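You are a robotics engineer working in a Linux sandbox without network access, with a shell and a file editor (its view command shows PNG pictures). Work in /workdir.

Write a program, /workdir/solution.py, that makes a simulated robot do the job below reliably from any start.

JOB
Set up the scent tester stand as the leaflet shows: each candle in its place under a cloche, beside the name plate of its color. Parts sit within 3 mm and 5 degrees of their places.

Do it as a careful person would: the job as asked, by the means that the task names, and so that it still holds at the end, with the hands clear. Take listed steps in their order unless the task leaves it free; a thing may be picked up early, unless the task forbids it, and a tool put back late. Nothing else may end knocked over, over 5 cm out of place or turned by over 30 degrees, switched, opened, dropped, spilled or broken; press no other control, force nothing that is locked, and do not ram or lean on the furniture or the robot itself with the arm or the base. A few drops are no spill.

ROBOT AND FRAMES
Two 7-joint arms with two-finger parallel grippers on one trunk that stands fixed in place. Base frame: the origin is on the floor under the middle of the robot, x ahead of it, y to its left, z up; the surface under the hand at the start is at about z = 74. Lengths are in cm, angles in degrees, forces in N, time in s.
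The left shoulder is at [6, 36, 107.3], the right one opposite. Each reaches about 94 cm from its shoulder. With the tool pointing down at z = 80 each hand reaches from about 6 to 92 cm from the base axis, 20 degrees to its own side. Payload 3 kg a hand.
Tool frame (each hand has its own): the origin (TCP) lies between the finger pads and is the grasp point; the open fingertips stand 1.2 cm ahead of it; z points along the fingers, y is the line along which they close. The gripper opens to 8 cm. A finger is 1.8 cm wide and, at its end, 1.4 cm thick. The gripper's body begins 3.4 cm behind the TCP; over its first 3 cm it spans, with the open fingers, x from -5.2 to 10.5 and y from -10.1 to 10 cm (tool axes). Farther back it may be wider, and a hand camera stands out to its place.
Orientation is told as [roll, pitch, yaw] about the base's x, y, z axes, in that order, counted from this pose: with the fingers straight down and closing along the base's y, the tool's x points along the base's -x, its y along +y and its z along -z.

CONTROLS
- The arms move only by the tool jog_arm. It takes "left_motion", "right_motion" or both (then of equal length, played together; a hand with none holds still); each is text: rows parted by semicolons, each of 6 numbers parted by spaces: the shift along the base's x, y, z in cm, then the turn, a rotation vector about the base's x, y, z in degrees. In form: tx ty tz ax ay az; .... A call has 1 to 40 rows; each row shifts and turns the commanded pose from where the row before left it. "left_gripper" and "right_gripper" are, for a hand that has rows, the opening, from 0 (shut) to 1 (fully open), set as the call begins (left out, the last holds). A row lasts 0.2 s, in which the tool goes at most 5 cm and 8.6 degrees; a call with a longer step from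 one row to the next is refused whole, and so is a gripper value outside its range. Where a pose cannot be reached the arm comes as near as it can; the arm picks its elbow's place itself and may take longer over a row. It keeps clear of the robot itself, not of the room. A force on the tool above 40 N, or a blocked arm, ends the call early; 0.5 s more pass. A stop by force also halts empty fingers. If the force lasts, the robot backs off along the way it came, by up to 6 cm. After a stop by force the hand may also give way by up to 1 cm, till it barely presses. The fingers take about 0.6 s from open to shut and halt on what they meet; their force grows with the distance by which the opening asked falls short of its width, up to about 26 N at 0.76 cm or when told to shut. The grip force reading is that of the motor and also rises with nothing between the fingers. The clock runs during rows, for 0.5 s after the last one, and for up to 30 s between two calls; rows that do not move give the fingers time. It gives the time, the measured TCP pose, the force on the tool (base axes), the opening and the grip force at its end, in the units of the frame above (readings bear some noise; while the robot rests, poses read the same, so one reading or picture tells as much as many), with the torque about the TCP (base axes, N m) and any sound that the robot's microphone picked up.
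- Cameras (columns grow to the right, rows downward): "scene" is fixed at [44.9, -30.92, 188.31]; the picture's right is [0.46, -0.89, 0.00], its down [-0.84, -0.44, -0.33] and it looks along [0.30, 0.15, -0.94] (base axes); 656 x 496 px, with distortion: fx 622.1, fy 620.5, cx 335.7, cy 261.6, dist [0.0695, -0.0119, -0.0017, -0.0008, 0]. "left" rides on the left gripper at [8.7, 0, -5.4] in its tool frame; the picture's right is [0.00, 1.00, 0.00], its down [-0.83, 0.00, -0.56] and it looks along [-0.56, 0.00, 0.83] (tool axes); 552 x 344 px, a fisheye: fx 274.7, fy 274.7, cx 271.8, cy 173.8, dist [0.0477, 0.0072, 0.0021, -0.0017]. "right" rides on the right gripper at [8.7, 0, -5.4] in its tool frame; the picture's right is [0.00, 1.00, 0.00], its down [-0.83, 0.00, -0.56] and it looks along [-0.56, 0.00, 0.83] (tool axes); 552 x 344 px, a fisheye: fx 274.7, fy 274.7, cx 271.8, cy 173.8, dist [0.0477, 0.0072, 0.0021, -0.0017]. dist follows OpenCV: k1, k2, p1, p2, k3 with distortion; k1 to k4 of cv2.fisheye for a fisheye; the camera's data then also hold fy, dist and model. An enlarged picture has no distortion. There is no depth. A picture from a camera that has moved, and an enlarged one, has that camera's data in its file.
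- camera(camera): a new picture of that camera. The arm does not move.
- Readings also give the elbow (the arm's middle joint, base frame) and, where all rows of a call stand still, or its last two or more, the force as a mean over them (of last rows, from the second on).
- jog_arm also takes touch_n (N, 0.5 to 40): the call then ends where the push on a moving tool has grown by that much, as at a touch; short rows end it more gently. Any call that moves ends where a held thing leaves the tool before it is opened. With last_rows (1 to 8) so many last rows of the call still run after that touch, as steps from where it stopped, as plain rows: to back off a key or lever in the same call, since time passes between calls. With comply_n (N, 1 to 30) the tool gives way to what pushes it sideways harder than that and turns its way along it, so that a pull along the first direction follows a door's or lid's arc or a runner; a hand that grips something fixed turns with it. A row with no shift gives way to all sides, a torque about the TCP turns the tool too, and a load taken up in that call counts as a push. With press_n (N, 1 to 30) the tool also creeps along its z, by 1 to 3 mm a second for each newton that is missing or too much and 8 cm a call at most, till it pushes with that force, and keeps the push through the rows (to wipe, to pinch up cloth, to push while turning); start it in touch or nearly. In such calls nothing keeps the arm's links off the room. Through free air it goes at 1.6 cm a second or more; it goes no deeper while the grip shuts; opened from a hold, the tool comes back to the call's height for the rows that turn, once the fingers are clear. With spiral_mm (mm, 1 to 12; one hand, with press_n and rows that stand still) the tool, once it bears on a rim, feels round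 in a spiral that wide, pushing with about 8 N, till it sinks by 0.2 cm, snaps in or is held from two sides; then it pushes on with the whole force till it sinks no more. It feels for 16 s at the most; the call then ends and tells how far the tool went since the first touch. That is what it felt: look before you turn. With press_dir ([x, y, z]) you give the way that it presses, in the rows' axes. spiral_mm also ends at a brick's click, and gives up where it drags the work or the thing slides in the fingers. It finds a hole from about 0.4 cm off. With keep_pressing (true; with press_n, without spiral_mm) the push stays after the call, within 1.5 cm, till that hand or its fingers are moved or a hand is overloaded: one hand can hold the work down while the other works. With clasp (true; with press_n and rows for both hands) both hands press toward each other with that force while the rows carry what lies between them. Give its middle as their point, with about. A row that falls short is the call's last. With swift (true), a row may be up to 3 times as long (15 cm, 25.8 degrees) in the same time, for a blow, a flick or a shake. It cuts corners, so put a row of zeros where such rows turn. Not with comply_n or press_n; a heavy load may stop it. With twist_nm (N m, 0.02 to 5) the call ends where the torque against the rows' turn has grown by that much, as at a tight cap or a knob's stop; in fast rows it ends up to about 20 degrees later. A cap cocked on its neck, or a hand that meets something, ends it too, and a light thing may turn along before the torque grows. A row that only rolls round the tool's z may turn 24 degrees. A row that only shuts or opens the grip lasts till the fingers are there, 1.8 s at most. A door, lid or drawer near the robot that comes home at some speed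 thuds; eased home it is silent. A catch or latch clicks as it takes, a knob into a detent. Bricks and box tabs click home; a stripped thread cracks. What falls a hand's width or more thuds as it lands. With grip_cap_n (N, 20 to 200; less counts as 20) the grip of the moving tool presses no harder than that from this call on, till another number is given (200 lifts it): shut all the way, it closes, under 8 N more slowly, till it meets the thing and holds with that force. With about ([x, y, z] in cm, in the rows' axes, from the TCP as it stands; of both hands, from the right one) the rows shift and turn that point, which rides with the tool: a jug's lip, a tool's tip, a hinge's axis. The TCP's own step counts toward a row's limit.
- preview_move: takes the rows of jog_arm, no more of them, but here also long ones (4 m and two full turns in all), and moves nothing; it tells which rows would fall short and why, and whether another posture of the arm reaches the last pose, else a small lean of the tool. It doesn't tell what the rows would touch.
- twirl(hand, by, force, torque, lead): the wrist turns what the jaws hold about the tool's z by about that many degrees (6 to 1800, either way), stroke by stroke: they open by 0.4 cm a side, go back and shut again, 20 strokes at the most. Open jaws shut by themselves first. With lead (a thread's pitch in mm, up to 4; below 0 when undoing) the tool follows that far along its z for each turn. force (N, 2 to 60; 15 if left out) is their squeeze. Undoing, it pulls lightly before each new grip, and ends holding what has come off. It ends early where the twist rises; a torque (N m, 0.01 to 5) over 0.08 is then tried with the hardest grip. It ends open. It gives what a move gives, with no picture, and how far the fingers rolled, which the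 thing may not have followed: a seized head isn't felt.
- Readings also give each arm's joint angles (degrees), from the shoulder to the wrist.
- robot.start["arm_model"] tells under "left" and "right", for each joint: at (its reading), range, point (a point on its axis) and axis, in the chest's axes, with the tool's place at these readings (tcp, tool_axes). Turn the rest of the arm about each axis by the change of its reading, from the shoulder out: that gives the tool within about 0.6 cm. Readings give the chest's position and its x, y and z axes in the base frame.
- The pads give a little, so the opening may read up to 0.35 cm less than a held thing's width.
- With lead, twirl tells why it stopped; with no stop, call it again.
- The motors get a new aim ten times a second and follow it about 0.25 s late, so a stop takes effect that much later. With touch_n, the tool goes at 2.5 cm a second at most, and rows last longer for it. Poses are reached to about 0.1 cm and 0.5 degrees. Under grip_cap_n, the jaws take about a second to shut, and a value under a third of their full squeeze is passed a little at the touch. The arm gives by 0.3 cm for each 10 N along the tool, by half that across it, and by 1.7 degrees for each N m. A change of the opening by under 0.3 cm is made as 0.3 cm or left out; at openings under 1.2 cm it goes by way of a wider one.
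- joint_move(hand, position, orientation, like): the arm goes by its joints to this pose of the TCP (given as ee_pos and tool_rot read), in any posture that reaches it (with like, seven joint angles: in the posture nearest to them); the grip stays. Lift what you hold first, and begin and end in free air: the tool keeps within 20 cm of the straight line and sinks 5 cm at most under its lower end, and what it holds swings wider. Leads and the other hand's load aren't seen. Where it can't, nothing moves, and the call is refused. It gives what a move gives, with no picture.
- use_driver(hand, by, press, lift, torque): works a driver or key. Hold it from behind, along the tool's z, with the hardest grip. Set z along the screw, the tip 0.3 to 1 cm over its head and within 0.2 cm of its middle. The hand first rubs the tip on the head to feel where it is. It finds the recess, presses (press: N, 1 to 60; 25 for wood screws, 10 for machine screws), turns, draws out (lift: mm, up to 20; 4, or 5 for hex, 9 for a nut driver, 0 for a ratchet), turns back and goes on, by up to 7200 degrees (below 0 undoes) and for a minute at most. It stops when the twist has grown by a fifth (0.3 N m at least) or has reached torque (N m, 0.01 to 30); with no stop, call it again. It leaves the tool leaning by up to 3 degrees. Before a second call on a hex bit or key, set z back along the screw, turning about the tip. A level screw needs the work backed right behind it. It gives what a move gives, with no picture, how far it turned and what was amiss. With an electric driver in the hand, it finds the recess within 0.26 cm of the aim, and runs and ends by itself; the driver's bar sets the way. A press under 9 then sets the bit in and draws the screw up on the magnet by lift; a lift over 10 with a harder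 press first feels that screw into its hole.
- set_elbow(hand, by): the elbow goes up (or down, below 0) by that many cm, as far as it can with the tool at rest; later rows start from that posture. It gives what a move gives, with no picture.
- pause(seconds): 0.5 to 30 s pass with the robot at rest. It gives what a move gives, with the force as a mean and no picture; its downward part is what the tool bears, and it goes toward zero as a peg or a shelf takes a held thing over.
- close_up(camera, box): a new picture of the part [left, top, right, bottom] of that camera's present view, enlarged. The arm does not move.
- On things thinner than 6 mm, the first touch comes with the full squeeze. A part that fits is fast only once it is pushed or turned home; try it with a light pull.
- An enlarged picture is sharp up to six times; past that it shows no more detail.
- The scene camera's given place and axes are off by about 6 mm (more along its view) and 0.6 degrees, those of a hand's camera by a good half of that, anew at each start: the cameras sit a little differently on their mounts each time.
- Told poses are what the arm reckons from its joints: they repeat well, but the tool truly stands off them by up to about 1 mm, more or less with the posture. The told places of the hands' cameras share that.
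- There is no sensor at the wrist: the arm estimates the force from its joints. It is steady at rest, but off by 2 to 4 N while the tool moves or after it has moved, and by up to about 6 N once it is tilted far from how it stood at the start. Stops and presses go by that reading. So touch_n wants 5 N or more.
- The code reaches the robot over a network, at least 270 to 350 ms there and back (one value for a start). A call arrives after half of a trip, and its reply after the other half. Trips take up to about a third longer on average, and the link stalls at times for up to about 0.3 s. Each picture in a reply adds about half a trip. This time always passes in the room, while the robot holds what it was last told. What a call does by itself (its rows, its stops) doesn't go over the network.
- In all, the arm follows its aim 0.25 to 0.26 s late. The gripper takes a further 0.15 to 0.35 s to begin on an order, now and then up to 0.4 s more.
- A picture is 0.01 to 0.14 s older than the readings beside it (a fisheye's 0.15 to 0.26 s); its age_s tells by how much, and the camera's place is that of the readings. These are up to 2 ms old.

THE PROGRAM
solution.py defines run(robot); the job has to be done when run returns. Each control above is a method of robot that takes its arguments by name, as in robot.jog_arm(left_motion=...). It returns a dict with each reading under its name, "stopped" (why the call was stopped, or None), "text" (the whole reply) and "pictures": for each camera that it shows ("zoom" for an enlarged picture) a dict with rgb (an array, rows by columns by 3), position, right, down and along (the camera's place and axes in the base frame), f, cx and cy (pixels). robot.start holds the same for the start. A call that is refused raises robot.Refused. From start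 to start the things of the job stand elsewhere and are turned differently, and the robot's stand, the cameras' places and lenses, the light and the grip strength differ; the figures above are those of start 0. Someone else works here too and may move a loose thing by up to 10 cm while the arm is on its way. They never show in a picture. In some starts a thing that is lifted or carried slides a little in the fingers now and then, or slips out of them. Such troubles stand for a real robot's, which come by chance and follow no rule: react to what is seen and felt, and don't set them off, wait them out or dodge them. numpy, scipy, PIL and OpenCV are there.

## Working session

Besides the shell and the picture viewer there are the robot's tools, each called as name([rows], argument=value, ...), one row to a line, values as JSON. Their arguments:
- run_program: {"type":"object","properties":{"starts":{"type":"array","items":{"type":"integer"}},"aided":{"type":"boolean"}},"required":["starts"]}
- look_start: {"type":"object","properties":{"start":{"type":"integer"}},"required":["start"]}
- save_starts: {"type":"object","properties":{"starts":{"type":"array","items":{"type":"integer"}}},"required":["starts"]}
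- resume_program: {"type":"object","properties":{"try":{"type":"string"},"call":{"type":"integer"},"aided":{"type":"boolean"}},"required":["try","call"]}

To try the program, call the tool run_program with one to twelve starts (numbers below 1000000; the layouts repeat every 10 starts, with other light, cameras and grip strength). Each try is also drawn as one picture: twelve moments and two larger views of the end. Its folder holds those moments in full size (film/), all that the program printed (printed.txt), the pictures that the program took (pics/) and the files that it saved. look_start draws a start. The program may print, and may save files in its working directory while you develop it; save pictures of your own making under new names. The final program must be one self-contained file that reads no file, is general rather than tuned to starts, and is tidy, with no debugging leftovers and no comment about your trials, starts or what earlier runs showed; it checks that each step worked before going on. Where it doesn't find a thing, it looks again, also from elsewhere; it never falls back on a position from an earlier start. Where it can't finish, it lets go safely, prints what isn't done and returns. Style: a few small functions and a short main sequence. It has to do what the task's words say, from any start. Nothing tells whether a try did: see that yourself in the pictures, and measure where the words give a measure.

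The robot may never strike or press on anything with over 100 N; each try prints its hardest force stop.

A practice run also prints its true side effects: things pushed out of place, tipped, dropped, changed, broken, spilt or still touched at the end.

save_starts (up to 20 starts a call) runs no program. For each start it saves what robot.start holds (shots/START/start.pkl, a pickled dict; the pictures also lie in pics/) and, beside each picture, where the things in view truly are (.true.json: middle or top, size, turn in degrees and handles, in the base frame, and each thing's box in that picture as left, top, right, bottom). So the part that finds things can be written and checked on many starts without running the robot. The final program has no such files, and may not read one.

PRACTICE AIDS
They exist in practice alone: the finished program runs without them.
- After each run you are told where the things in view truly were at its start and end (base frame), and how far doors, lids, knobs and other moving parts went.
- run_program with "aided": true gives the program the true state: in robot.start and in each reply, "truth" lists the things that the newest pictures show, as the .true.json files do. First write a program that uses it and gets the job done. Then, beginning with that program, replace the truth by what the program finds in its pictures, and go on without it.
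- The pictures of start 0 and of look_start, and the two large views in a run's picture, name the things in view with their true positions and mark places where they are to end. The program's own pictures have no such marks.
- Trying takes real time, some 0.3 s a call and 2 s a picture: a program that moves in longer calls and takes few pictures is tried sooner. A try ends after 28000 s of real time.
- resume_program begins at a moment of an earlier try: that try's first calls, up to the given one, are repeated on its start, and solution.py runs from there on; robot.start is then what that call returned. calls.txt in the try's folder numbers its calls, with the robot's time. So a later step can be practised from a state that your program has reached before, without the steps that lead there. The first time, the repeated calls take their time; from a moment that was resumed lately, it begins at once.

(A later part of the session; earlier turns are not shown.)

```bash
cd /workdir; wc -l src/*; cat src/a_geo.py src/b_fit.py
```

```text
  255 src/a_geo.py
  129 src/b_fit.py
  148 src/c_search.py
  161 src/d_arm.py
  319 src/e_bench.py
  156 src/f_plan.py
  389 src/g_job.py
 1557 total
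"""Sets up the scent tester stand with two arms and their hand cameras. Lengths in cm, angles in degrees."""
from collections import namedtuple
from contextlib import suppress
from functools import lru_cache
from itertools import islice, product

import cv2
import numpy as np
from scipy.spatial.transform import Rotation

# ---------------------------------------------------------------- poses

HANDS = ("left", "right")
UP = np.array([0.0, 0.0, 1.0])
DOWN = np.diag([-1.0, 1.0, -1.0])  # the tool's axes with its fingers straight down


def rot(axes, angles):
    return Rotation.from_euler(axes, angles, degrees=True).as_matrix()


def pose(place=(0, 0, 0), axes=np.eye(3)):
    T = np.eye(4)
    T[:3, :3], T[:3, 3] = axes, place
    return T


def flat(x, y, z, yaw=0.0):
    return pose((x, y, z), rot("z", yaw))


def twist(step):
    """The pose for a shift and a rotation vector."""
    return pose(step[:3], Rotation.from_rotvec(step[3:], degrees=True).as_matrix())


def shifted(T, by):
    return pose(T[:3, 3] + by, T[:3, :3])


def above(T, height):
    return shifted(T, height * UP)


def about(point, axis, angle):
    return pose(point) @ pose(axes=rot(axis, angle)) @ pose(-np.array(point))


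def between(A, B):
    """Shift and rotation vector, in base axes, that take pose A to pose B."""
    return np.r_[B[:3, 3] - A[:3, 3], Rotation.from_matrix(B[:3, :3] @ A[:3, :3].T).as_rotvec(degrees=True)]


def moved(T, step):
    return pose(T[:3, 3] + step[:3], twist(step)[:3, :3] @ T[:3, :3])


def apply(T, points):
    return np.asarray(points) @ T[:3, :3].T + T[:3, 3]


def yaw_of(T):
    return np.degrees(np.arctan2(T[1, 0], T[0, 0]))


def norm(v):
    return np.linalg.norm(v, axis=-1)


def unit(v):
    return v / (norm(v)[..., None] + 1e-12)


inv = np.linalg.inv

# ---------------------------------------------------------------- the kit
# A part's origin is the middle of its foot; seen from the stand's front, x runs right, y back and z up.
# A solid is a row: middle, half sizes, 1 if it is an upright cylinder.


def block(x, y, z):
    lo, hi = np.transpose([x, y, z])
    return np.r_[(lo + hi) / 2, (hi - lo) / 2, 0]


def drum(radius, z):
    return np.r_[0, 0, np.mean(z), radius, radius, (z[1] - z[0]) / 2, 1]


def loop(points):
    return list(zip(points, np.roll(points, -1, axis=0)))


def oblong(x, y, z, dx, dy):
    return np.array([(x + a * dx / 2, y + b * dy / 2, z) for a, b in ((-1, -1), (1, -1), (1, 1), (-1, 1))])


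def ring(x, y, z, radius, n=20):
    a = np.arange(n) * 2 * np.pi / n
    radius *= 1 + (np.pi / n) ** 2 / 3
    return np.c_[x + radius * np.cos(a), y + radius * np.sin(a), np.full(n, z)]


def prism(outline, by):
    outline = np.array(outline, float)
    return loop(outline) + loop(outline + by) + list(zip(outline, outline + by))


def lathe(profile):
    """Points and normals of the surface that a profile of (radius, height) sweeps about z."""
    (r, z), (dr, dz) = ((profile[1:] + profile[:-1]) / 2).T, unit(np.diff(profile, axis=0)).T
    out = unit(ring(0, 0, 0, 1, 72))[:, None]
    return [(a[:, None] * out + b[:, None] * UP).reshape(-1, 3) for a, b in ((r, z), (dz, -dr))]


def arc(z, radius, rise, first, last):
    a = np.radians(np.linspace(first, last, 28))
    return np.c_[radius * np.cos(a), z + rise * np.sin(a)]


class Shape:
    """Solids, which hide things and are kept clear of, and edges and round faces, which are fitted to pictures."""

    def __init__(self, solids, lines=(), profile=(), piece=1.2, faint=0.05):
        self.solids, self.faint = np.array(solids), faint
        self.skin = lathe(np.reshape(profile, (-1, 2)))
        self.pieces = []
        for a, b in lines:
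            cuts = np.linspace(a, b, int(np.ceil(norm(b - a) / piece)) + 1)
            self.pieces += zip(cuts[:-1], cuts[1:])
        self.pieces = np.reshape(self.pieces, (-1, 2, 3))


def slab(dx, dy, dz, marks=(), piece=1.2):
    lines = prism(oblong(0, 0, 0, dx, dy), (0, 0, dz)) + [line for mark in marks for line in loop(mark)]
    return Shape([block((-dx / 2, dx / 2), (-dy / 2, dy / 2), (0, dz))], lines, piece=piece)


def pot(radius, height, rings):
    lines = [line for r, z in [(radius, 0), (radius, height), *rings] for line in loop(ring(0, 0, z, r))]
    return Shape([drum(radius, (0, height))], lines, np.linspace((radius, 0), (radius, height), 8))


GROOVE = np.array([12.0, 2.2, 0.5])  # where the right side's foot stands in the base
WELL = np.array([0.0, -8.6, 0.6])  # where the cup stands in the base
LEDGE = (0, -10.1, 1.6)  # where the base has room for the header to wait
STEPS = ((0, -5.0, 4.0), (0, 1.72, 8.8))  # where the tiers lie on a side
NOTCH = (0, 6.6, 14.9)  # where the header's foot is on a side
SLOT = np.array([2.8, 0, 0.4])  # where the right plate stands in a tier
DISH = np.array([8.3, 0, 0.6])  # where the right candle stands in a tier

SIDE_OUTLINE = [(-8, 0), (-8, 4), (-6.07, 4), (-6.07, 5.4), (-3.95, 5.4), (-3.95, 4), (-1.44, 4), (-1.44, 8.8),
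                (0.67, 8.8), (0.67, 10.2), (2.78, 10.2), (2.78, 8.8), (5.1, 8.8), (5.1, 18), (6.2, 18),
                (6.2, 16.3), (7, 16.3), (7, 18), (8, 18), (8, 0)]
HEADER_OUTLINE = [(-13.5, 4.6), (-13.5, 0), (-12.5, 0), (-12.5, 1.4), (-11.5, 1.4), (-11.5, 0), (11.5, 0), (11.5, 1.4),
                  (12.5, 1.4), (12.5, 0), (13.5, 0), (13.5, 4.6)]
LABEL = [(-2, 1.95), (2, 1.95), (2, 3.4), (-2, 3.4)]
SHAPES = {
    "base": slab(28, 22.4, 1.6, [oblong(x, GROOVE[1], 1.6, 1, 16.1) for x in (-12, 12)]
                 + [ring(0, WELL[1], 1.6, 1.9)], piece=2.0),
    "side": Shape([block((-0.45, 0.45), y, (0, z)) for y, z in (
        ((-8, 8), 4), ((-6.07, -3.95), 5.4), ((-1.44, 8), 8.8), ((0.67, 2.78), 10.2), ((5.1, 8), 16.3),
        ((5.1, 6.2), 18), ((7, 8), 18))], prism([(-0.45, y, z) for y, z in SIDE_OUTLINE], (0.9, 0, 0))),
    "tier": slab(27, 5.8, 1.2, [mark for s in (-1, 1) for mark in (
        oblong(12 * s, 0, 1.2, 1, 2.3), oblong(SLOT[0] * s, 0, 1.2, 4.5, 0.44), ring(DISH[0] * s, 0, 1.2, 2, 16))]),
    "header": Shape(slab(27, 0.6, 4.6).solids, prism([(x, -0.3, z) for x, z in HEADER_OUTLINE], (0, 0.6, 0))),
    "plate": slab(4.4, 0.3, 4, [np.insert(LABEL, 1, y, axis=1) for y in (-0.15, 0.15)], piece=0.7),
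    "candle": pot(1.9, 2.4, [(1.83, 2.4), (1.9, 0.72), (1.9, 1.92)]),
    "cup": pot(1.8, 3, [(1.53, 3)]),
    "cloche": Shape([drum(2.45, (0, 3.8)), drum(2, (3.8, 4.4)), drum(1.3, (4.4, 4.85)), drum(0.77, (4.85, 6.55))],
                    loop(ring(0, 0, 0, 2.3, 24)),
                    np.r_[np.linspace((2.41, 0), (2.41, 2.8), 9), arc(3.08, 2.41, 1.72, 0, 80),
                          arc(5.85, 0.76, 0.76, -55, 90)], faint=0.03),
    "side rack": slab(10, 18, 1.4),
    "plate rack": slab(12.6, 7.6, 1.2),
    "header rack": slab(28.4, 3.2, 1.6),
    "table": Shape([block((-99, 99), (-99, 99), (-9, 0))]),
}
LYING = {  # how these lie once they have fallen over, with their top toward +y; the cloche rests on its knob
    "plate": pose((0, -2, 0.15), rot("x", -90)), "candle": pose((0, -1.2, 1.9), rot("x", -90)),
    "cloche": pose((0, -2.87, 3.55), rot("x", -118))}


def lies(T):
    return T[2, 2] < 0.7


def posture(kind, T):
    if lies(T) and kind == "plate" and abs(T[2, 1]) < 0.7:
        return "upended plate"
    return f"lying {kind}" if lies(T) else kind


def resting(kind, T):
    """How a part that is at some pose can rest on the table with little turning."""
    if posture(kind, T) == "upended plate":
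        quarters = round(np.degrees(np.arctan2(-T[2, 0], T[2, 2])) / 90)
        return above(about((0, 0, 2), "y", 90 * quarters), 0.2 * (quarters % 2))
    return LYING[kind] if lies(T) else np.eye(4)


class Part:
    def __init__(self, kind, T=None, colour=None, shape=None):
        self.kind, self.T, self.colour = kind, T, colour
        self.shape = shape or SHAPES[kind]
        self.name = f"{colour} {kind}" if colour else kind
        self.round = kind in ("candle", "cloche", "cup")
        self.clear = kind == "cloche"
        self.route = []  # where it was last lifted from, and where it was bound
        self.seat = self.supports = None  # once it is in place: where it belongs, and on what
        self.care = 1  # how much it costs a hand to come near it

    def points(self, T=None):
        return apply(self.T if T is None else T, np.r_[self.shape.pieces[:, 0], self.shape.skin[0][::41]])


class Solids:
    """The solids of some parts, as they stand."""

    def __init__(self, parts):
        rows = [(apply(p.T, s[:3]), p.T[:3, :3], s[3:6], s[6], p.care) for p in parts for s in p.shape.solids]
        self.middle, self.axes, self.half, self.round, self.care = (np.array(column) for column in zip(*rows))

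    def local(self, points):
        return (np.reshape(points, (1, -1, 3)) - self.middle[:, None]) @ self.axes

    def distances(self, points):
        """Signed distance from each solid to each point."""
        p = self.local(points)
        q = np.abs(p) - self.half[:, None]
        drums = self.round > 0
        q[drums, :, 0] = np.hypot(p[drums, :, 0], p[drums, :, 1]) - self.half[drums, :1]
        q[drums, :, 1] = -99
        return norm(np.maximum(q, 0)) + np.minimum(q.max(-1), 0)

    def distance(self, points):
        return self.distances(points).min(0)

    def room(self, balls):
        """The room between each solid and some balls."""
        return (self.distances(balls[:, :3]) - balls[:, 3]).min(1)

    def hide(self, eye, points, shrink=0.03):
        """Which points lie behind a solid, seen from the eye."""
        start = self.local(eye)
        ray = self.local(points) - start + 1e-9
        half = self.half[:, None] - shrink
        a, b = (-half - start) / ray, (half - start) / ray
        enter, leave = np.minimum(a, b).max(-1), np.maximum(a, b).min(-1)
        square, lead = (ray[..., :2] ** 2).sum(-1), -(ray * start)[..., :2].sum(-1)
        root = np.sqrt(np.maximum(lead ** 2 - square * ((start[..., :2] ** 2).sum(-1) - half[..., 0] ** 2), 0))
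        drums = self.round[:, None] > 0
        enter = np.where(drums, np.maximum(enter, (lead - root) / square), enter)
        leave = np.where(drums, np.minimum(leave, (lead + root) / square), leave)
        return ((0 < enter) & (enter < leave) & (enter < 1)).any(0)


# ---------------------------------------------------------------- fitting the kit's edges to pictures

PEAKS = 6  # edges kept for each piece
BLUR = 0.05  # how far off an edge a piece may lie and still count


class View:
    """A picture, the pose T of its camera, and the hands that may hide things in it."""

    def __init__(self, hand, picture, mount=np.eye(4), screens=()):
        self.hand, self.lens, self.screens = hand, picture, list(screens)
        self.told = pose(picture["position"], np.transpose([picture[k] for k in ("right", "down", "along")]))
        self.T = self.told @ mount
        self.image = cv2.GaussianBlur(picture["rgb"].astype(np.float32), (0, 0), 0.8)

    def project(self, points):
        lens, p = self.lens, apply(inv(self.T), points)
        if lens.get("model") == "fisheye":
            r = norm(p[..., :2]) + 1e-9
            t = np.arctan2(r, p[..., 2])
            scale = t * np.polyval([*lens["dist"][::-1], 1], np.minimum(t * t, 1.7)) / r
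        else:
            scale = 1 / np.maximum(p[..., 2], 1e-3)
        return p[..., :2] * scale[..., None] * [lens["f"], lens.get("fy", lens["f"])] + [lens["cx"], lens["cy"]]

    def holds(self, pixels, margin=3):
        return ((pixels > margin) & (pixels < np.array(self.image.shape[1::-1]) - 1 - margin)).all(-1)

    def sample(self, pixels, image=None):
        image = self.image if image is None else image
        rows = np.clip(pixels, -9, 9999).astype(np.float32).reshape(len(pixels), -1, 2)
        values = cv2.remap(image, rows, None, cv2.INTER_LINEAR, borderMode=cv2.BORDER_REPLICATE)
        return values.reshape(pixels.shape[:-1] + image.shape[2:])


def outline(part, eye):
    """Short pieces of a part's edges, and of its round faces where they turn away from the eye."""
    points, normals = part.shape.skin
    rays = unit(points - apply(inv(part.T), eye))
    grazing = np.flatnonzero(np.abs((rays * normals).sum(-1)) < 0.06)
    grazing = grazing[np.unique(np.round(points[grazing] / 0.5), axis=0, return_index=True)[1]]
    along = 0.2 * np.cross(normals[grazing], rays[grazing])
    return apply(part.T, np.r_[part.shape.pieces, np.stack([points[grazing] - along, points[grazing] + along], 1)])


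def insight(view, part, solids):
    """How firmly the edges that a view would show fix a part's place, as a matrix."""
    eye = view.T[:3, 3]
    pieces = outline(part, eye)
    middle = pieces.mean(1)
    shown = view.holds(view.project(middle)) & ~solids.hide(eye, middle)
    across = np.cross(pieces[:, 1] - pieces[:, 0], unit(middle - eye))[shown]
    return across.T @ unit(across)


def find_edges(view, part, solids, reach):
    """For each piece in sight: its middle, the direction across it, and the offsets and strengths of edges near it."""
    pieces = outline(part, view.T[:3, 3])
    ends = view.project(pieces)
    shown = view.holds(ends).all(-1) & (norm(ends[:, 1] - ends[:, 0]) > 1.5)
    shown[shown] = ~solids.hide(view.T[:3, 3], pieces[shown].mean(1))
    if not shown.any():
        return np.zeros((0, 3)), np.zeros((0, 3)), np.zeros((0, PEAKS)), np.zeros((0, PEAKS))
    pieces, middle = pieces[shown], pieces[shown].mean(1)
    line = view.project(np.linspace(pieces[:, 0], pieces[:, 1], 9, axis=1)[:, 1:-1])
    normal = unit(line[:, -1] - line[:, 0]) @ [[0, 1], [-1, 0]]
    nudged = view.project(middle[:, None] + 0.01 * np.eye(3)) - view.project(middle)[:, None]
    slope = (nudged * normal[:, None]).sum(-1)
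    scale = 100 * norm(slope)[:, None]
    width = int(reach * np.median(scale)) + PEAKS
    steps = np.arange(-width, width + 1.0)
    profile = view.sample(line[:, :, None] + steps[:, None] * normal[:, None, None]).mean(1)
    change = norm((profile[:, 2:] - profile[:, :-2]) / (profile[:, 2:] + profile[:, :-2] + 30))
    before, here, after = change[:, :-2], change[:, 1:-1], change[:, 2:]
    offset = (steps[2:-2] + (after - before) / (2 * np.maximum(2 * here - before - after, 1e-9))) / scale
    strength = (here > before) * (here >= after) * here ** 2 / (here ** 2 + part.shape.faint ** 2)
    best = np.argsort(-strength / (1 + (offset / reach) ** 2), axis=1)[:, :PEAKS]
    sharp = BLUR / (0.7 * BLUR + 0.35 / scale)
    offset, strength = np.take_along_axis(offset, best, 1), np.take_along_axis(strength, best, 1)
    return middle, sharp * unit(slope), sharp * offset, strength


def best_step(J, offset, strength, so_far, reach, starts):
    """The step that brings most pieces onto edges, by narrowing robust least squares from several starts."""
    steps = np.random.default_rng(0).normal(size=(starts, J.shape[1])) * np.linspace(0, 1.5, starts)[:, None]
    for width in np.geomspace(max(reach / 5, BLUR), BLUR, 10):
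        miss = offset - (steps @ J.T)[..., None]
        belief = strength * np.exp(-0.5 * np.minimum(miss / width, 9) ** 2)
        support = belief.sum(-1)
        weight = belief / (support[..., None] + 0.3) / width ** 2
        A = (J.T * weight.sum(-1)[:, None]) @ J + np.eye(J.shape[1])
        steps = np.linalg.solve(A, ((weight * offset).sum(-1) @ J - so_far)[..., None])[..., 0]
    best = np.argmax(np.log(support + 0.3).sum(-1) - 0.5 * norm(steps + so_far) ** 2)
    return steps[best], np.minimum(support[best], 1)


def fit(freedoms, parts, views, others=(), reach=1.0):
    """Moves parts and cameras till the parts' edges lie on those in the views. Gives the share that does, by part.

    A freedom is (things, spread) for things that each move alike in their own axes, or (things, spread, pivot)
    for things that move as one. The spread says how far each shift and turn may be expected to go.
    """
    so_far = np.zeros(6 * len(freedoms))
    for reach, starts in ((reach, 100), (min(reach, 0.4), 1), (0.2, 1)):
        rows, owners = [], []
        for view in views:
            solids = Solids([part for part in parts if not part.clear] + [*others, *view.screens])
            for part in parts:
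                middle, across, offset, strength = find_edges(view, part, solids, reach)
                J = np.zeros((len(middle), len(freedoms), 6))
                for k, (things, spread, *pivot) in enumerate(freedoms):
                    for thing in {part, view} & set(things):
                        T = pivot[0] if pivot else thing.T
                        turn = np.radians(np.cross(middle - T[:3, 3], across))
                        J[:, k] = np.c_[across @ T[:3, :3], turn @ T[:3, :3]] * spread * (1 if thing is part else -1)
                rows.append((J.reshape(len(J), len(so_far)), offset, strength))
                owners += [part] * len(J)
        if not owners:
            return dict.fromkeys(parts, 0.0)
        step, support = best_step(*map(np.concatenate, zip(*rows)), so_far, reach, starts)
        so_far += step
        for (things, spread, *pivot), u in zip(freedoms, step.reshape(-1, 6)):
            for thing in things:
                T = pivot[0] if pivot else thing.T
                thing.T = T @ twist(u * spread) @ inv(T) @ thing.T
    owned = {part: support[[owner is part for owner in owners]] for part in parts}
    return {part: values.sum() / (len(values) + 4) for part, values in owned.items()}
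```

```bash
cd /workdir; cat src/c_search.py src/d_arm.py
```

```text
# ---------------------------------------------------------------- searching the table

CELL = 0.4
GRID = np.stack(np.meshgrid(np.arange(53, 98, CELL), np.arange(-85, 65, CELL), [0.0], indexing="ij"), -1)[:, :, 0]
TINTS = {  # log of red to green, of blue to green and of green, each against the table's grey
    "base": (0.3, -0.25, -0.6), "tier": (0.2, -0.35, 0.42), "header": (-0.07, -0.1, -0.95),
    "purple": (0.28, 0.42, -0.1), "green": (-0.3, -0.54, 0.15), "yellow": (0.18, -0.95, 0.4), "pink": (0.43, 0.04, 0.1)}
FOOT = {"side": 0.5, "header": 0.6, "plate": 0.6}  # how high these stand in their racks
LEVELS = {  # the heights at which these show their colour; other things are found by their outline
    "base": [1.5], "tier": [1.1], "candle": [2.3], "header": [2.6, 4.6], "plate": [1.4, 4.3], "lying plate": [0.25]}
YAWS = {"base": range(0, 180, 4), "tier": range(-90, 90, 3), "side": (-96, -90, -84), "header": range(-108, -71, 6),
        "plate": range(-120, -59, 15), "lying plate": range(0, 90, 10), "lying candle": range(0, 360, 20),
        "lying cloche": range(0, 360, 20)}
ALIKE = {"base": (0, 180), "lying plate": (0, 90, 180, 270)}  # turns that only a close fit tells apart


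def in_sight(view, points):
    pixels = view.project(points)
    return pixels, view.holds(pixels) & ~Solids(view.screens).hide(view.T[:3, 3], points).reshape(points.shape[:-1])


def likeness(view, tint, table, shade=0.4):
    """For each pixel, how near its colour is to a tint."""
    logs = np.log(view.image + 4)
    pixels, shown = in_sight(view, GRID[::3, ::3] + table * UP)
    samples = view.sample(pixels, logs)[shown]
    grey = samples[np.argsort(np.abs(samples[:, 0] - samples[:, 2]))[:len(samples) // 2]]
    miss = (logs - np.median(grey, 0)) @ [[1, 0, 0], [-1, -1, 1], [0, 1, 0]] - tint
    return np.exp(-0.5 * norm(miss / [0.1, 0.07 + 0.2 * abs(tint[1]), shade]) ** 2).astype(np.float32)


def jitters(count, shift, turn):
    """Random moves of a plate about its middle; the first is none."""
    steps = np.random.default_rng(0).normal(size=(count, 6)) * np.repeat([shift, turn], 3)
    return [np.eye(4)] + [pose(2 * UP) @ twist(step) @ pose(-2 * UP) for step in steps[1:]]


class Paint:
    """Where some views show a plate's colour, leaving out what is hidden or is the candle of that colour."""
    SPOTS = np.array([(x, 0, z, 1) for x in np.linspace(-1.8, 1.8, 5) for z in (0.4, 1, 1.6, 3.7)]  # x, y, z, weight
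                     + [(x, 0, z, -0.6) for x in (-1.5, 0, 1.5) for z in (-0.6, 2.7, 4.6)]
                     + [(x, 0, z, -0.6) for x in (-2.8, 2.8) for z in (0.5, 2, 3.5)])

    def __init__(self, colour, views, others, level):
        self.sights = [(view, likeness(view, TINTS[colour], level, shade=0.9)) for view in views]
        self.solids, self.twins = Solids(others), [Solids([part]) for part in others if part.colour == colour]

    def votes(self, points):
        """For each point, how much of the colour the views show there, and how many views show the point."""
        total, count = 0, len(self.sights) * (self.solids.distance(points) < -0.2).reshape(points.shape[:-1])
        for view, image in self.sights:
            eye, (pixels, shown) = view.T[:3, 3], in_sight(view, points)
            for solids, ends in [(self.solids, points)] + [(twin, 2 * points - eye) for twin in self.twins]:
                shown &= ~solids.hide(eye, ends).reshape(shown.shape)
            total, count = total + view.sample(pixels, image) * shown, count + shown
        return np.array([total, count])

    def scores(self, poses, votes=None):
        """How well a plate at each of some poses has its colour where it should, and not on its label or round it."""
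        spots = self.SPOTS[:, :3] @ poses[:, :3, :3].transpose(0, 2, 1) + poses[:, None, :3, 3]
        total, count = (votes or self.votes)(spots)
        return total @ self.SPOTS[:, 3] / (count @ (self.SPOTS[:, 3] > 0) + 20)

    def tumbled(self, places):
        """The likeliest poses of a plate that has come to rest in any way, at any of some places."""
        total, count = self.votes(places)
        best = places.reshape(-1, 3)[np.argsort(-total / (count + 1), axis=None)[:25]]
        middle = best[(norm(best - best[:, None]) < 2.5).sum(1).argmax()]
        cube = self.votes(middle + (np.indices((41, 41, 41)).transpose(1, 2, 3, 0) - 20) / 4)

        def votes(points):
            i, j, k = np.clip(np.rint((points - middle) * 4).astype(int) + 20, 0, 40).transpose(2, 0, 1)
            return cube[:, i, j, k]

        poses = pose(middle - 2 * UP) @ jitters(30000, 1, 150)
        for kept, shift, turn in ((600, 0.4, 15), (200, 0.2, 8), (60, 0.1, 4)):
            tried = poses[np.argsort(-self.scores(poses, votes))[:kept], None] @ jitters(50, shift, turn)
            poses = tried[range(kept), self.scores(tried.reshape(-1, 4, 4), votes).reshape(kept, -1).argmax(1)]
        found = []
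        for T in poses[np.argsort(-self.scores(poses, votes))]:
            if all(T[:3, 2] @ other[:3, 2] < 0.95 or abs(T[:3, 1] @ other[:3, 1]) < 0.95 for other in found):
                found.append(T if T[0, 1] > T[2, 1] else T @ flat(0, 0, 0, 180))  # its back is down or away
        return [T @ about((0, 0, 2), "y", turn) for T in found[:4] for turn in (0, 180)]


def colour_scores(model, views, level, yaws):
    """For each yaw and place, how well a part's colour fills its body and stays out of its surroundings."""
    images = [likeness(view, TINTS[model.colour or model.kind], level) for view in views]
    steps = np.arange(-45, 46) * CELL
    patch = np.stack(np.meshgrid(steps, steps, [0.0], indexing="ij"), -1)[:, :, 0]
    scores, heights = np.zeros((len(yaws), *GRID.shape[:2])), LEVELS[posture(model.kind, model.T)]
    for height in heights:
        sights = [in_sight(view, GRID + (level + height) * UP) for view in views]
        votes = sum(view.sample(pixels, image) * shown for view, image, (pixels, shown) in zip(views, images, sights))
        votes = votes / (sum(shown for _, shown in sights) + 0.3)
        for score, yaw in zip(scores, yaws):
            body = Solids([Part(model.kind, flat(0, 0, -height, yaw) @ model.T)])
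            away = body.distance(patch).reshape(patch.shape[:2])
            inside, around = away < 0.2, (away > 0.5) & (away < 1.7)
            score += cv2.filter2D(votes, -1, inside / inside.sum() - around / around.sum(), borderType=0)
    return scores / len(heights)


def edge_scores(model, views, level, yaws, area):
    """For each yaw and each place in an area, how well the pictures' edges run along a part's outline."""
    scores, counts = np.zeros((2, len(yaws), *GRID.shape[:2]))
    for view in views:
        dy, dx = np.gradient(np.log(view.image + 15), axis=(0, 1))
        xx, xy, yy = (cv2.GaussianBlur(a.sum(-1), (0, 0), 0.8) for a in (dx * dx, dx * dy, dy * dy))
        grain = np.dstack([yy - xx, -2 * xy]) / (xx + yy + model.shape.faint ** 2)[..., None]
        shown = in_sight(view, GRID + (level + 3) * UP)[1] & area
        for (k, yaw), i, j in product(enumerate(yaws), *(range(0, size, 20) for size in area.shape)):
            tile = np.s_[i:i + 20, j:j + 20]
            if shown[tile].any():
                middle = GRID[tile].mean((0, 1))
                pieces = outline(Part(model.kind, flat(*middle[:2], level, yaw) @ model.T), view.T[:3, 3])
                run = np.diff(view.project(pieces), axis=1)[:, 0]
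                angle, weight = 2 * np.arctan2(run[:, 1], run[:, 0]), shown[tile] * norm(run).sum()
                found = view.sample(view.project(GRID[tile][:, :, None] - middle + pieces.mean(1)), grain)
                scores[k][tile] += weight * (found * np.c_[np.cos(angle), np.sin(angle)]).sum(-1).mean(-1)
                counts[k][tile] += weight
    return scores / (counts + 30)


def region(near):
    """The places on the grid that are near a point, or all."""
    return norm((GRID - near)[..., :2]) < 14 if near is not None else np.ones(GRID.shape[:2], bool)


def search(model, views, level, others, near=None):
    """The likeliest poses, with scores, of a part that rests like the model on the others at some level."""
    under, over = (Solids(others).distance(GRID + (level + z) * UP).reshape(GRID.shape[:2]) for z in (-0.3, 1.5))
    area = (under < 0) & (over > 1.3) & region(near)
    name, hits = posture(model.kind, model.T), []
    yaws = YAWS.get(name, [-90])
    if name in LEVELS:
        scores = area * colour_scores(model, views, level, yaws)
    else:
        scores = area * edge_scores(model, views, level, yaws, area)
    for _ in range(2):
        k, i, j = np.unravel_index(scores.argmax(), scores.shape)
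        if scores.max() > 0.15:
            hits += [(flat(*GRID[i, j, :2], level, yaws[k] + turn) @ model.T, scores.max())
                     for turn in ALIKE.get(name, [0])]
        scores[:, norm(GRID - GRID[i, j]) < 3] = 0
    return hits


# ---------------------------------------------------------------- the arms

SHOULDER = {"left": np.array([6, 36, 107.3]), "right": np.array([6, -36, 107.3])}
UPPER_ARM, FOREARM, SPAN = 32.66, 39.28, 71.6
CAMERA = np.array([8.7, 0, -5.4])  # in the tool's axes
GAZE = np.array([-0.42, 0, 0.907])  # the middle of the camera's view that the fingers leave free


def aimed(place, yaw=0.0, pitch=0.0):
    """A tool pose that points down, or by the pitch away from its camera's side."""
    return pose(place, rot("yz", (-pitch, yaw)) @ DOWN)


def bearing(T):
    """A tool pose as place, lean and yaw, in which it can be blended with another without winding up the wrist."""
    x, y, z, w = Rotation.from_matrix(T[:3, :3] @ DOWN).as_quat(canonical=True)
    yaw = 2 * np.degrees(np.arctan2(z, w))
    return np.r_[T[:3, 3], Rotation.from_matrix(rot("z", -yaw) @ T[:3, :3] @ DOWN).as_rotvec(degrees=True)[:2], yaw]


def borne(b):
    return pose(b[:3], rot("z", b[5]) @ twist([0, 0, 0, *b[3:5], 0])[:3, :3] @ DOWN)


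def blend(A, B, shares):
    return [borne(bearing(A) * (1 - share) + bearing(B) * share) for share in shares]


def spaced(stops, pace, ease=False):
    """Poses that lead from the first of some stops through the others, at most pace cm apart."""
    marks = np.array([bearing(T) for T in stops])
    way = np.abs(np.diff(marks, axis=0))
    at = np.r_[0, np.cumsum(np.maximum(norm(way[:, :3]) / pace, (norm(way[:, 3:5]) + way[:, 5]) / min(8, 4 * pace)))]
    shares = np.linspace(0, 1, int(at[-1] * (1.6 if ease else 1)) + 2)[1:]
    shares = np.sin(shares * np.pi / 2) ** 2 if ease else shares
    return [borne(b) for b in np.transpose([np.interp(shares * at[-1], at, column) for column in marks.T])]


def joints(hand, T):
    """Elbow, wrist centre and the direction from it to the tool's axis, for a raised elbow."""
    z = T[:3, 2]
    forearm = unit(T[:3, 3] - 20.7 * z - SHOULDER[hand])
    for _ in range(3):
        out = unit(forearm - (forearm @ z) * z)
        wrist = T[:3, 3] - 20.7 * z - 8.8 * out
        length, line = norm(wrist - SHOULDER[hand]), unit(wrist - SHOULDER[hand])
        along = min((length ** 2 + UPPER_ARM ** 2 - FOREARM ** 2) / (2 * length), UPPER_ARM)
        elbow = SHOULDER[hand] + along * line + np.sqrt(UPPER_ARM ** 2 - along ** 2) * unit(UP - line[2] * line)
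        forearm = unit(wrist - elbow)
    return elbow, wrist, out


def wrist_turn(hand, T):
    ahead = joints(hand, T)[1] - SHOULDER[hand]
    return abs(bearing(T)[5] - np.degrees(np.arctan2(ahead[1], ahead[0])))


def reaches(hand, T, spare=0.3):
    elbow, wrist, out = joints(hand, T)
    forearm = unit(wrist - elbow)
    return (28 < norm(wrist - SHOULDER[hand]) < SPAN - spare and wrist[0] > 30 and forearm @ T[:3, 2] < 0.95
            and T[:3, 2] @ unit(UP - forearm[2] * forearm) < -0.15 and wrist_turn(hand, T) < 145)


def drawn_in(hand, T):
    """The pose, brought nearer to the shoulder if it is out of reach."""
    for _ in range(4):
        line = joints(hand, T)[1] - SHOULDER[hand]
        T = shifted(T, -max(norm(line) - SPAN, 0) * unit(line * [1, 1, 0]))
    return T


@lru_cache(None)
def gripper(gap):
    """The left hand's shape for an opening, and balls (x, y, z, radius) that fill it."""
    fingers = [block((-0.9, 0.9), sorted(side * (gap / 2 + np.array(y))), z) for side in (-1, 1) for y, z in (
        ((0, 1.45), (-0.7, 1.2)), ((1, 2.1), (-1.6, -0.7)), ((1.2, 2.7), (-3.4, -1.6)))]
    body = [block((-2.3, 2.3), (-10.2, 10.2), (-10.5, -3.4)), block((-5.3, -2.3), (-1.9, 1.9), (-8, -4.1)),
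            block((7, 11.3), (-1.5, 1.5), (-8.2, -4.5)), block((2.3, 7), (-1, 1), (-9.5, -7))]
    balls = [(*box[:3] + spot, r) for boxes, r in ((fingers, 0.3), (body, 0.9)) for box in boxes for spot in product(
        *(np.linspace(r - half, half - r, int(np.ceil((half - r) / r)) + 1) for half in box[3:6]))]
    balls += [(0, 0, z, 4.7) for z in (-13, -17, -21)] + [(0, 7, -13, 2.8), (0, -8, -10, 2.2)]
    return Shape(fingers + body + [drum(4.7, (-26, -10.5))]), np.array(balls)


def arm_balls(hand, T, gap):
    """Balls that fill a hand and its arm; the right one mirrors the left."""
    (elbow, wrist, out), side = joints(hand, T), np.sign(SHOULDER[hand][1])
    fork, back = side * np.cross(T[:3, 2], out), unit(elbow - wrist)
    links = [wrist + a * back + b * fork for a in (0, 6, 12, 18) for b in (0, 7.8)] + [wrist + 4.4 * out]
    links += [*np.linspace(wrist + 22 * back, elbow, 4), *np.linspace(elbow, SHOULDER[hand], 5)]
    balls = gripper(round(gap, 1))[1]
    return np.r_[np.c_[apply(T, balls[:, :3] * [1, side, 1]), balls[:, 3]], np.c_[links, np.full(len(links), 5.4)]]


def apart(balls, others):
    return (norm(balls[:, None, :3] - others[:, :3]) - balls[:, 3:] - others[:, 3]).min()


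class Arms:
    def __init__(self, robot):
        self.robot, self.readings = robot, robot.start
        self.mount = {hand: np.eye(4) for hand in HANDS}  # from a camera's told pose to its true one
        self.lens = {hand: View(hand, robot.start["pictures"][hand]) for hand in HANDS}
        self.seat = {hand: inv(self.tool(hand)) @ self.lens[hand].told for hand in HANDS}

    def tool(self, hand):
        return pose(self.readings[f"{hand}_ee_pos"], rot("xyz", self.readings[f"{hand}_tool_rot"]) @ DOWN)

    def gap(self, hand):
        return self.readings[f"{hand}_finger_gap"]

    def squeezes(self, hand):
        return self.readings[f"{hand}_gripper_force"] > 5

    def part(self, hand, T=None):
        return Part("hand", self.tool(hand) if T is None else T, shape=gripper(round(max(self.gap(hand), 0), 1))[0])

    def lens_at(self, hand, T):
        """A hand's view, without a new picture, for its tool at a pose."""
        self.lens[hand].T = T @ self.seat[hand] @ self.mount[hand]
        return self.lens[hand]

    def follow(self, hand, poses, gap=None, **options):
        """Takes the tool through the poses, one a row. Tells whether it got to the last without a stop."""
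        if gap is not None:
            options[f"{hand}_gripper"] = float(np.clip(gap / 8, 0, 1))
        poses = [self.tool(hand), *poses]
        rows = [" ".join(f"{v:.4f}" for v in between(A, B)) for A, B in zip(poses, poses[1:])]
        for k in range(0, len(rows), 40):
            self.readings = self.robot.jog_arm(**{f"{hand}_motion": ";".join(rows[k:k + 40])}, **options)
            if self.readings["stopped"]:
                return False
        miss = between(self.tool(hand), poses[-1])
        return norm(miss[:3]) < 0.6 and norm(miss[3:]) < 3

    def glide(self, hand, *legs, pace=3.0, **options):
        """Goes along some legs, each a pose or a list of poses, and comes to rest after each."""
        poses = [self.tool(hand)]
        for leg in legs:
            poses += spaced([poses[-1], *np.reshape(leg, (-1, 4, 4))], pace, ease=True)
        return self.follow(hand, [drawn_in(hand, T) for T in poses[1:]], **options)

    def set_gap(self, hand, gap):
        self.follow(hand, [self.tool(hand)] * 7, gap)

    def shut(self, hand):
        self.follow(hand, [self.tool(hand)], 0)

    def look(self, hand, at=None):
        """A picture from a hand, enlarged round some points if they are given."""
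        screens = [self.part(each) for each in HANDS]
        if at is None:
            return View(hand, self.robot.camera(camera=hand)["pictures"][hand], self.mount[hand], screens)
        lens = self.lens_at(hand, self.tool(hand))
        pixels, size = lens.project(at), np.array(lens.image.shape[1::-1])
        low, high = np.clip(pixels.min(0) - 20, 0, size - 60), np.clip(pixels.max(0) + 20, 60, size)
        reply = self.robot.close_up(camera=hand, box=[int(v) for v in (*low, *high)])
        return View(hand, reply["pictures"]["zoom"], self.mount[hand], screens)
```

```bash
cd /workdir; cat src/e_bench.py
```

```text
# ---------------------------------------------------------------- knowing what stands where

HOME = {"left": aimed((56, 55, 108)), "right": aimed((56, -66, 108))}
STATIONS = {"left": (44, 24, 4, -15), "right": (-14, -33, -52, -71)}
OTHER = {"left": "right", "right": "left"}
COLOURS = ("green", "purple", "pink", "yellow")
HEADROOM = 22.5  # the height over the table at which a hand passes everything

# How far a pose may be off: shifts along and turns about x, y and z.
LOOSE = np.array([0.5, 0.5, 0.03, 0.1, 0.1, 3])
FLAT = np.array([0.5, 0.5, 0.2, 0, 0, 1])
RACKED = np.array([0.4, 0.4, 0.015, 0.05, 0.05, 3])
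HELD = np.array([0.4, 0.1, 0.4, 1.2, 4, 1])  # in the tool's axes
CLAMPED = np.array([0.4, 0.05, 0.4, 0.2, 4, 0.25])  # the same, for a board that is held by its faces
ASKEW = np.array([0.5, 0.5, 0.4, 4, 4, 6])
FALLEN = np.array([0.5, 0.5, 0.1, 2, 2, 8])
PLACED = np.array([0.2, 0.2, 0.2, 1, 1, 1])
SLOTTED = np.array([0.08, 0.04, 0.05, 4, 1, 0.5])
STAND = np.array([0.15, 0.15, 0.08, 0, 0, 0.3])
PLAY = np.array([0.03, 0.03, 0.02, 0.15, 0.15, 0.1])
MOUNT = np.array([0.3, 0.3, 0.4, 0.4, 0.4, 0.4])
SLOP = np.array([0.06, 0.06, 0.06, 0.06, 0.06, 0.06])
GONE, SEEN, SURE = 0.25, 0.35, 0.55  # shares of a part's edges that are found in pictures


class Trouble(Exception):
    """A step went wrong, and may be tried again."""


class Stuck(Exception):
    """The job can't go on."""


def viewing(target, yaw, pitch, distance):
    """The tool pose whose camera looks at a point."""
    T = aimed(target, yaw, pitch)
    return shifted(T, -T[:3, :3] @ (distance * GAZE + CAMERA))


def nearest(views, part):
    return sorted(views, key=lambda view: norm(view.T[:3, 3] - part.T[:3, 3]))[:6]


class Bench(Arms):
    def __init__(self, robot):
        super().__init__(robot)
        self.table = 74.0
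        self.parts = []  # all that has been found
        self.stand = []  # the base and the parts in place on it
        self.lost = []  # the parts that have to be looked for again
        self.load = None  # the part that a hand holds, the plan for it, and where to stand it in case of trouble

    def around(self, *without):
        return [Part("table", pose(self.table * UP))] + [part for part in self.parts if part not in without]

    def way(self, hand, T):
        """Stops on an empty hand's way to a pose: up, across above everything, and down."""
        ends, points = (self.tool(hand), T), gripper(8.0)[1][:, :3]
        lowest = [min(apply(P, points)[:, 2].min(), P[2, 3] - 2) for P in ends]
        return [*(above(P, max(self.table + HEADROOM - z, 0)) for P, z in zip(ends, lowest)), T]

    def low_way(self, hand, T, load):
        """Legs of a way to a pose, straight or round a corner, that keeps a load as low as there is room for."""
        here, solids = self.tool(hand), Solids(self.around(load))
        points = apply(inv(here), load.points())

        def clear(P):
            return min(solids.room(arm_balls(hand, P, 8)).min(), solids.distance(apply(P, points)).min()) > 2

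        def raised(poses):
            z = [P[2, 3] + next((h for h in range(0, 22, 2) if clear(drawn_in(hand, above(P, h)))), 22) for P in poses]
            z = np.minimum(np.maximum.accumulate(z), np.maximum.accumulate(z[::-1])[::-1])  # no dips
            steps = np.abs(np.subtract.outer(*[np.arange(len(z))] * 2))
            z = (z - 2 * np.maximum(steps - 1, 0)).max(1)  # and gentle slopes
            return [above(P, height - P[2, 3]) for P, height in zip(poses, z)]

        middle = blend(here, T, [0.5])[0]
        corner = np.array([T[0, 3], here[1, 3], min(here[2, 3], T[2, 3])]) - middle[:3, 3]
        ways = [raised([here, *spaced([here, shifted(middle, corner * share), T], 1.5)]) for share in (0, 0.5, 1)]
        poses = min(ways, key=lambda poses: sum((P[2, 3] - self.table) ** 2 for P in poses) / len(poses) ** 0.7)
        return [poses[0], poses, T]

    def travel(self, hand, T, load=None, **options):
        """Takes a hand to a pose; an empty one sees to its elbow first, and again if it swings out on the way."""
        for _ in range(2):
            if load is None and self.askew(hand):
                self.unwind(hand)
            stops, pace = (self.way(hand, T), 4.5) if load is None else (self.low_way(hand, T, load), 2.5)
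            there = self.glide(hand, *stops, pace=pace, **options)
            if load is not None or self.readings["stopped"] or not self.askew(hand):
                break
        if not there and not self.readings["stopped"]:
            there = self.glide(hand, T) or norm(between(self.tool(hand), T)[:3]) < 2
        if not there:
            raise Trouble(f"the {hand} hand was stopped on its way")

    def askew(self, hand):
        return abs(self.readings[f"{hand}_joint angles"][2]) > 50

    def unwind(self, hand):
        """Gives an arm, well away from the work, the posture that it began in."""
        self.glide(hand, *self.way(hand, HOME[hand]))
        self.readings = self.robot.joint_move(hand=hand, position=HOME[hand][:3, 3].tolist(), orientation=[0, 0, 0],
                                              like=list(self.robot.start[f"{hand}_joint angles"]))

    def go_home(self, hand):
        if norm(between(self.tool(hand), HOME[hand])) > 2:
            self.travel(hand, HOME[hand])

    def visit(self, hand, T, **options):
        self.go_home(OTHER[hand])
        self.travel(hand, drawn_in(hand, T), **options)
        return self.look(hand)

    def overview(self, near=None):
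        """Pictures from a row of places over the table, or from those near a point."""
        return [self.visit(hand, aimed((58, y, 106)), gap=8) for hand in HANDS for y in STATIONS[hand]
                if near is None or abs(y - near[1]) < 30]

    def circle(self, hand, target):
        """Pictures of a point from several sides."""
        turn = 1 if hand == "right" else -1
        return [self.visit(hand, self.way(hand, viewing(target, yaw * turn, pitch, 32))[1], gap=8)
                for yaw, pitch in ((-25, -15), (25, -25), (80, -10), (30, 18))]

    def look_round(self, target, solids):
        """Pictures of a point from above and from four sides, each as slanting as there is reach and room for."""
        hands, stops = HANDS if target[1] > 0 else HANDS[::-1], []
        for yaw, most in ((0, -20), (-100, 20), (-35, 20), (35, 20), (100, 20)):
            ways = ((hand, self.way(hand, viewing(target, yaw, pitch, distance))[1:])
                    for pitch in range(most, -30, -8) for distance in (28, 34) for hand in hands)
            stops += islice(((hand, T) for hand, (over, T) in ways if reaches(hand, T) and all(
                solids.room(arm_balls(hand, P, 8)).min() > 2.5 for P in blend(over, T, (0.3, 0.6, 1)))), 1)
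        return [self.visit(hand, T, gap=8) for hand, T in sorted(stops, key=lambda stop: stop[0])]

    def refit(self, part, views, spread=None, reach=1.2):
        """Fits a part that stands by itself, and gives the share of its edges that is seen."""
        views = nearest(views, part)
        cameras, movers = [view.T for view in views], self.stand if part in self.stand[:1] else [part]
        if spread is None:
            spread = FALLEN if lies(part.T) else RACKED if part.kind in FOOT else LOOSE
        freedoms = [(movers, spread, pose(part.T[:3, 3]))] + [([view], SLOP) for view in views]
        share = fit(freedoms, [part], views, self.around(part), reach)[part]
        for view, T in zip(views, cameras):
            view.T = T
        return share

    def put(self, part, T):
        """Takes a part to be at a pose; the base takes along what is on it."""
        for rider in self.stand[1:] if part in self.stand[:1] else ():
            rider.T = T @ inv(part.T) @ rider.T
        part.T = T

    def likeliest(self, part, views, guesses):
        """Fits a part from guesses, each a pose, a weight and maybe a spread, and keeps the best. Gives its share."""
        best, others = (0, 0, part.T), self.around(part)
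        for T, weight, *spread in guesses:
            self.put(part, T)
            share = self.refit(part, views, *spread)
            if share > SEEN:
                weight *= self.credible(part, nearest(views, part), others)
            if share > SEEN and share * weight > best[0]:
                best = (share * weight, share, part.T)
        self.put(part, best[2])
        return best[1]

    def credible(self, part, views, others):
        """How far to trust a fit: an empty slot has edges much like a plate's, and any clutter like a cloche's."""
        if part.kind == "plate":
            return Paint(part.colour, views, others, self.table).scores(part.T[None])[0] - 0.05
        if part.kind == "cloche":
            solids, core = Solids(others), apply(part.T, np.outer((0, 3) if lies(part.T) else [3], UP))
            return np.mean(solids.distance(part.points()) < -0.35) < 0.03 and solids.distance(core).min() > 0.8
        return 1

    def find(self, part, views, near=None):
        """Searches the views for a part, upright or, if it was lifted, fallen over. Gives the share that is seen."""
        others, hits = self.around(*self.stand if part in self.stand else [part]), []
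        tops = [p for p in others if p.kind in ("base", "tier", "plate rack") and near is not None]
        levels = {self.table} | {round(p.T[2, 3] + 2 * p.shape.solids[0, 5], 1) for p in tops}
        upright = Part(part.kind, pose(FOOT.get(part.kind, 0) * UP), part.colour)
        for level in levels:
            if level == self.table or part.round:
                hits += search(upright, views, level, [p for p in others if part.round or "rack" not in p.kind], near)
            if part.route and part.kind in LYING:
                hits += search(Part(part.kind, LYING[part.kind], part.colour), views, level, others, near)
        if part.route and part.kind == "plate":
            places = GRID[::2, ::2][region(near)[::2, ::2], None] + np.outer(self.table + np.arange(0.3, 14), UP)
            tumbled = Paint(part.colour, views, [p for p in others if not p.clear], self.table).tumbled(places)
            hits = [(T, 1) for T, _ in hits] + [(T, 0.85, ASKEW) for T in tumbled]
        return self.likeliest(part, views, hits)

    def find_again(self, part):
        """Looks for a part where it stood or was bound, then round there, then from farther off, then everywhere."""
        near, solids = part.T[:3, 3] * [1, 1, 0] + self.table * UP, Solids(self.around(part))
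        views = self.look_round(near + 3 * UP, solids)
        rests = [T for T in (part.T, *part.route) if solids.distance(part.points(T)).min() < 0.4]
        guesses = [(T, 1) for T in rests] + [(T, 0.85, ASKEW) for T in rests if part.route]
        attempts = (lambda: self.likeliest(part, views, guesses), lambda: self.find(part, views, near),
                    lambda: self.find(part, views + self.overview(near), near),
                    lambda: self.find(part, self.overview()))
        best, least = (0, part.T), 0.6 if part.kind == "header" else SEEN  # a fallen header half fits an upright one
        for attempt in attempts:
            if best[0] < max(SURE, least):
                best = max(best, (attempt(), part.T), key=lambda found: found[0])
        if best[0] < least:
            raise Stuck(f"the {part.name} is not to be seen in a state in which it can be taken")
        self.put(part, best[1])
        self.review(views, part)

    def in_plain_sight(self, part, view):
        points, eye = part.points(), view.T[:3, 3]
        shown = in_sight(view, points)[1] & ~Solids(self.around(part)).hide(eye, points + 0.05 * UP)
        return norm(eye - part.T[:3, 3]) < 38 and shown.mean() > 0.8

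    def review(self, views, *without):
        """Notes the loose parts that should be in plain sight in the views, and are not."""
        for part in self.around(*self.stand, *without):
            if part.round or part.kind == "tier":
                plain, T = [view for view in views if self.in_plain_sight(part, view)], part.T
                if plain and self.refit(part, plain) < GONE:
                    self.lost.append(part)
                part.T = T

    def add(self, part, views):
        """Finds a part for the first time; if need be with more pictures, which are added to the views."""
        for hand, y in (("right", -45), ("left", 20), ("right", -15), (None, None)):
            if self.find(part, views):
                self.parts.append(part)
                return part
            if hand:
                views += self.circle(hand, np.array([72, y, self.table + 4]))
        raise Stuck(f"no {part.name} is to be seen")

    def calibrate(self, base, views):
        """Learns from pictures of the base how the cameras sit on the hands, and how high the table is."""
        for hand in HANDS[::-1]:
            views += self.circle(hand, base.T[:3, 3])
        mine = [[view for view in views if view.hand == hand] for hand in HANDS]
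        fit([([base], FLAT)] + [(group, MOUNT) for group in mine], [base], views, reach=1.5)
        self.mount = {hand: inv(group[0].told) @ group[0].T for hand, group in zip(HANDS, mine)}
        self.table = base.T[2, 3]

    def survey(self):
        """Finds the whole kit, and the racks that hold some of it."""
        views = self.overview()
        self.stand = [self.add(Part("base"), views)]
        self.calibrate(self.stand[0], views)
        for kind, colour in [("tier", None)] * 2 + list(product(["candle"], COLOURS)):
            self.add(Part(kind, colour=colour), views)
        for kind, colours in (("header", [None]), ("side", [None] * 2), ("plate", COLOURS)):
            racked = [self.add(Part(kind, colour=colour), views) for colour in colours]
            middle = np.mean([part.T for part in racked], 0)
            self.parts.append(Part(f"{kind} rack", flat(*middle[:2, 3], self.table, yaw_of(middle))))
            for part in racked:
                self.refit(part, views)
        for kind in ["cup"] + ["cloche"] * 4:
            self.add(Part(kind), views)

    def kit(self, kind, colour=None):
        return [part for part in self.parts if (part.kind, part.colour) == (kind, colour) and part not in self.stand]

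    def viewpoint(self, hand, part, place, tools):
        """Where a hand best sees what the other can't of a part at a place. The other is to take these poses."""
        worker = np.concatenate([arm_balls(OTHER[hand], T, 8) for T in tools])
        worker = worker[worker[:, 3] > 0.5][::2]
        there, solids = Part(part.kind, place), Solids(self.around())
        screens = Solids(self.around(part) + [self.part(OTHER[hand], tools[0])] + [there] * (not part.clear))
        known, options = np.eye(3) + insight(self.lens_at(OTHER[hand], tools[0]), there, screens) / 2, []
        for yaw, pitch, distance in product(range(-120, 121, 20), (10, 25, 40), (25, 33)):
            T = viewing(there.points().mean(0), yaw, pitch, distance)
            if reaches(hand, T):
                firmness = np.linalg.eigvalsh(known + insight(self.lens_at(hand, T), there, screens))
                options.append((np.log(firmness) @ [1, 0.3, 0] - distance / 50, T))
        for _, T in sorted(options, key=lambda option: -option[0]):
            stops = self.way(hand, T)
            passed = [arm_balls(hand, P, 8) for P in [T, *blend(*stops[:2], (1, 0.75, 0.5, 0.25))]]
            if all(solids.room(balls).min() > 2.5 and apart(balls[::2], worker) > 3 for balls in passed):
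                return T
        raise Trouble(f"the {hand} hand has no view of the {part.name}")

    def measure(self, part, hand, supports, spread, *pivot):
        """Fits a part at a hand, and with the other hand's help the parts of the stand that are to bear it."""
        views, freedoms, before = [self.look(hand)], [], part.T
        if supports:
            surroundings = np.concatenate([part.points() + 4 * step for step in np.r_[np.eye(3), -np.eye(3)]])
            views.append(self.look(OTHER[hand], surroundings))
            freedoms += [(self.stand, STAND, self.stand[0].T)] + [([view], SLOP) for view in views]
            freedoms += [([support], PLAY) for support in supports if support.kind != "base"]
        fitted, others = [part, *supports], self.around(part, *supports)
        for widen in (1, 3):
            part.T = before
            shares = fit([([part], spread * widen, *pivot), *freedoms], fitted, views, others, 1 + widen / 2)
            if shares[part] > SEEN:
                break
        else:
            part.T = before
            raise Trouble(f"the {part.name} is not at the {hand} hand")
        if supports and max(shares[support] for support in supports) < GONE:
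            self.lost.append(self.stand[0])
            raise Trouble("the stand is not where it was")
        return shares

    def look_over(self, parts):
        """Fits the frame, and then some parts in place on it, to pictures from both sides. Gives their shares."""
        base, frame = self.stand[0], [part for part in self.stand if part.kind in ("base", "side", "tier")]
        points, views = np.concatenate([part.points() for part in parts]), []
        for hand, yaw in zip(HANDS, (-60, 60)):
            self.visit(hand, viewing(points.mean(0), yaw, 15, 30), gap=8)
            views.append(self.look(hand, points))
        freedoms = [(self.stand, STAND, base.T)] + [([view], SLOP) for view in views]
        fit(freedoms + [([part], PLAY) for part in frame[1:]], frame, views, self.around(*frame), 1.5)
        shares = {}
        for part in parts:
            part.T, spread = part.seat(), SLOTTED if part.kind == "plate" else PLACED
            shares |= fit([([part], spread)], [part], views, [p for p in self.around(part) if not p.clear], 0.8)
        return shares
```

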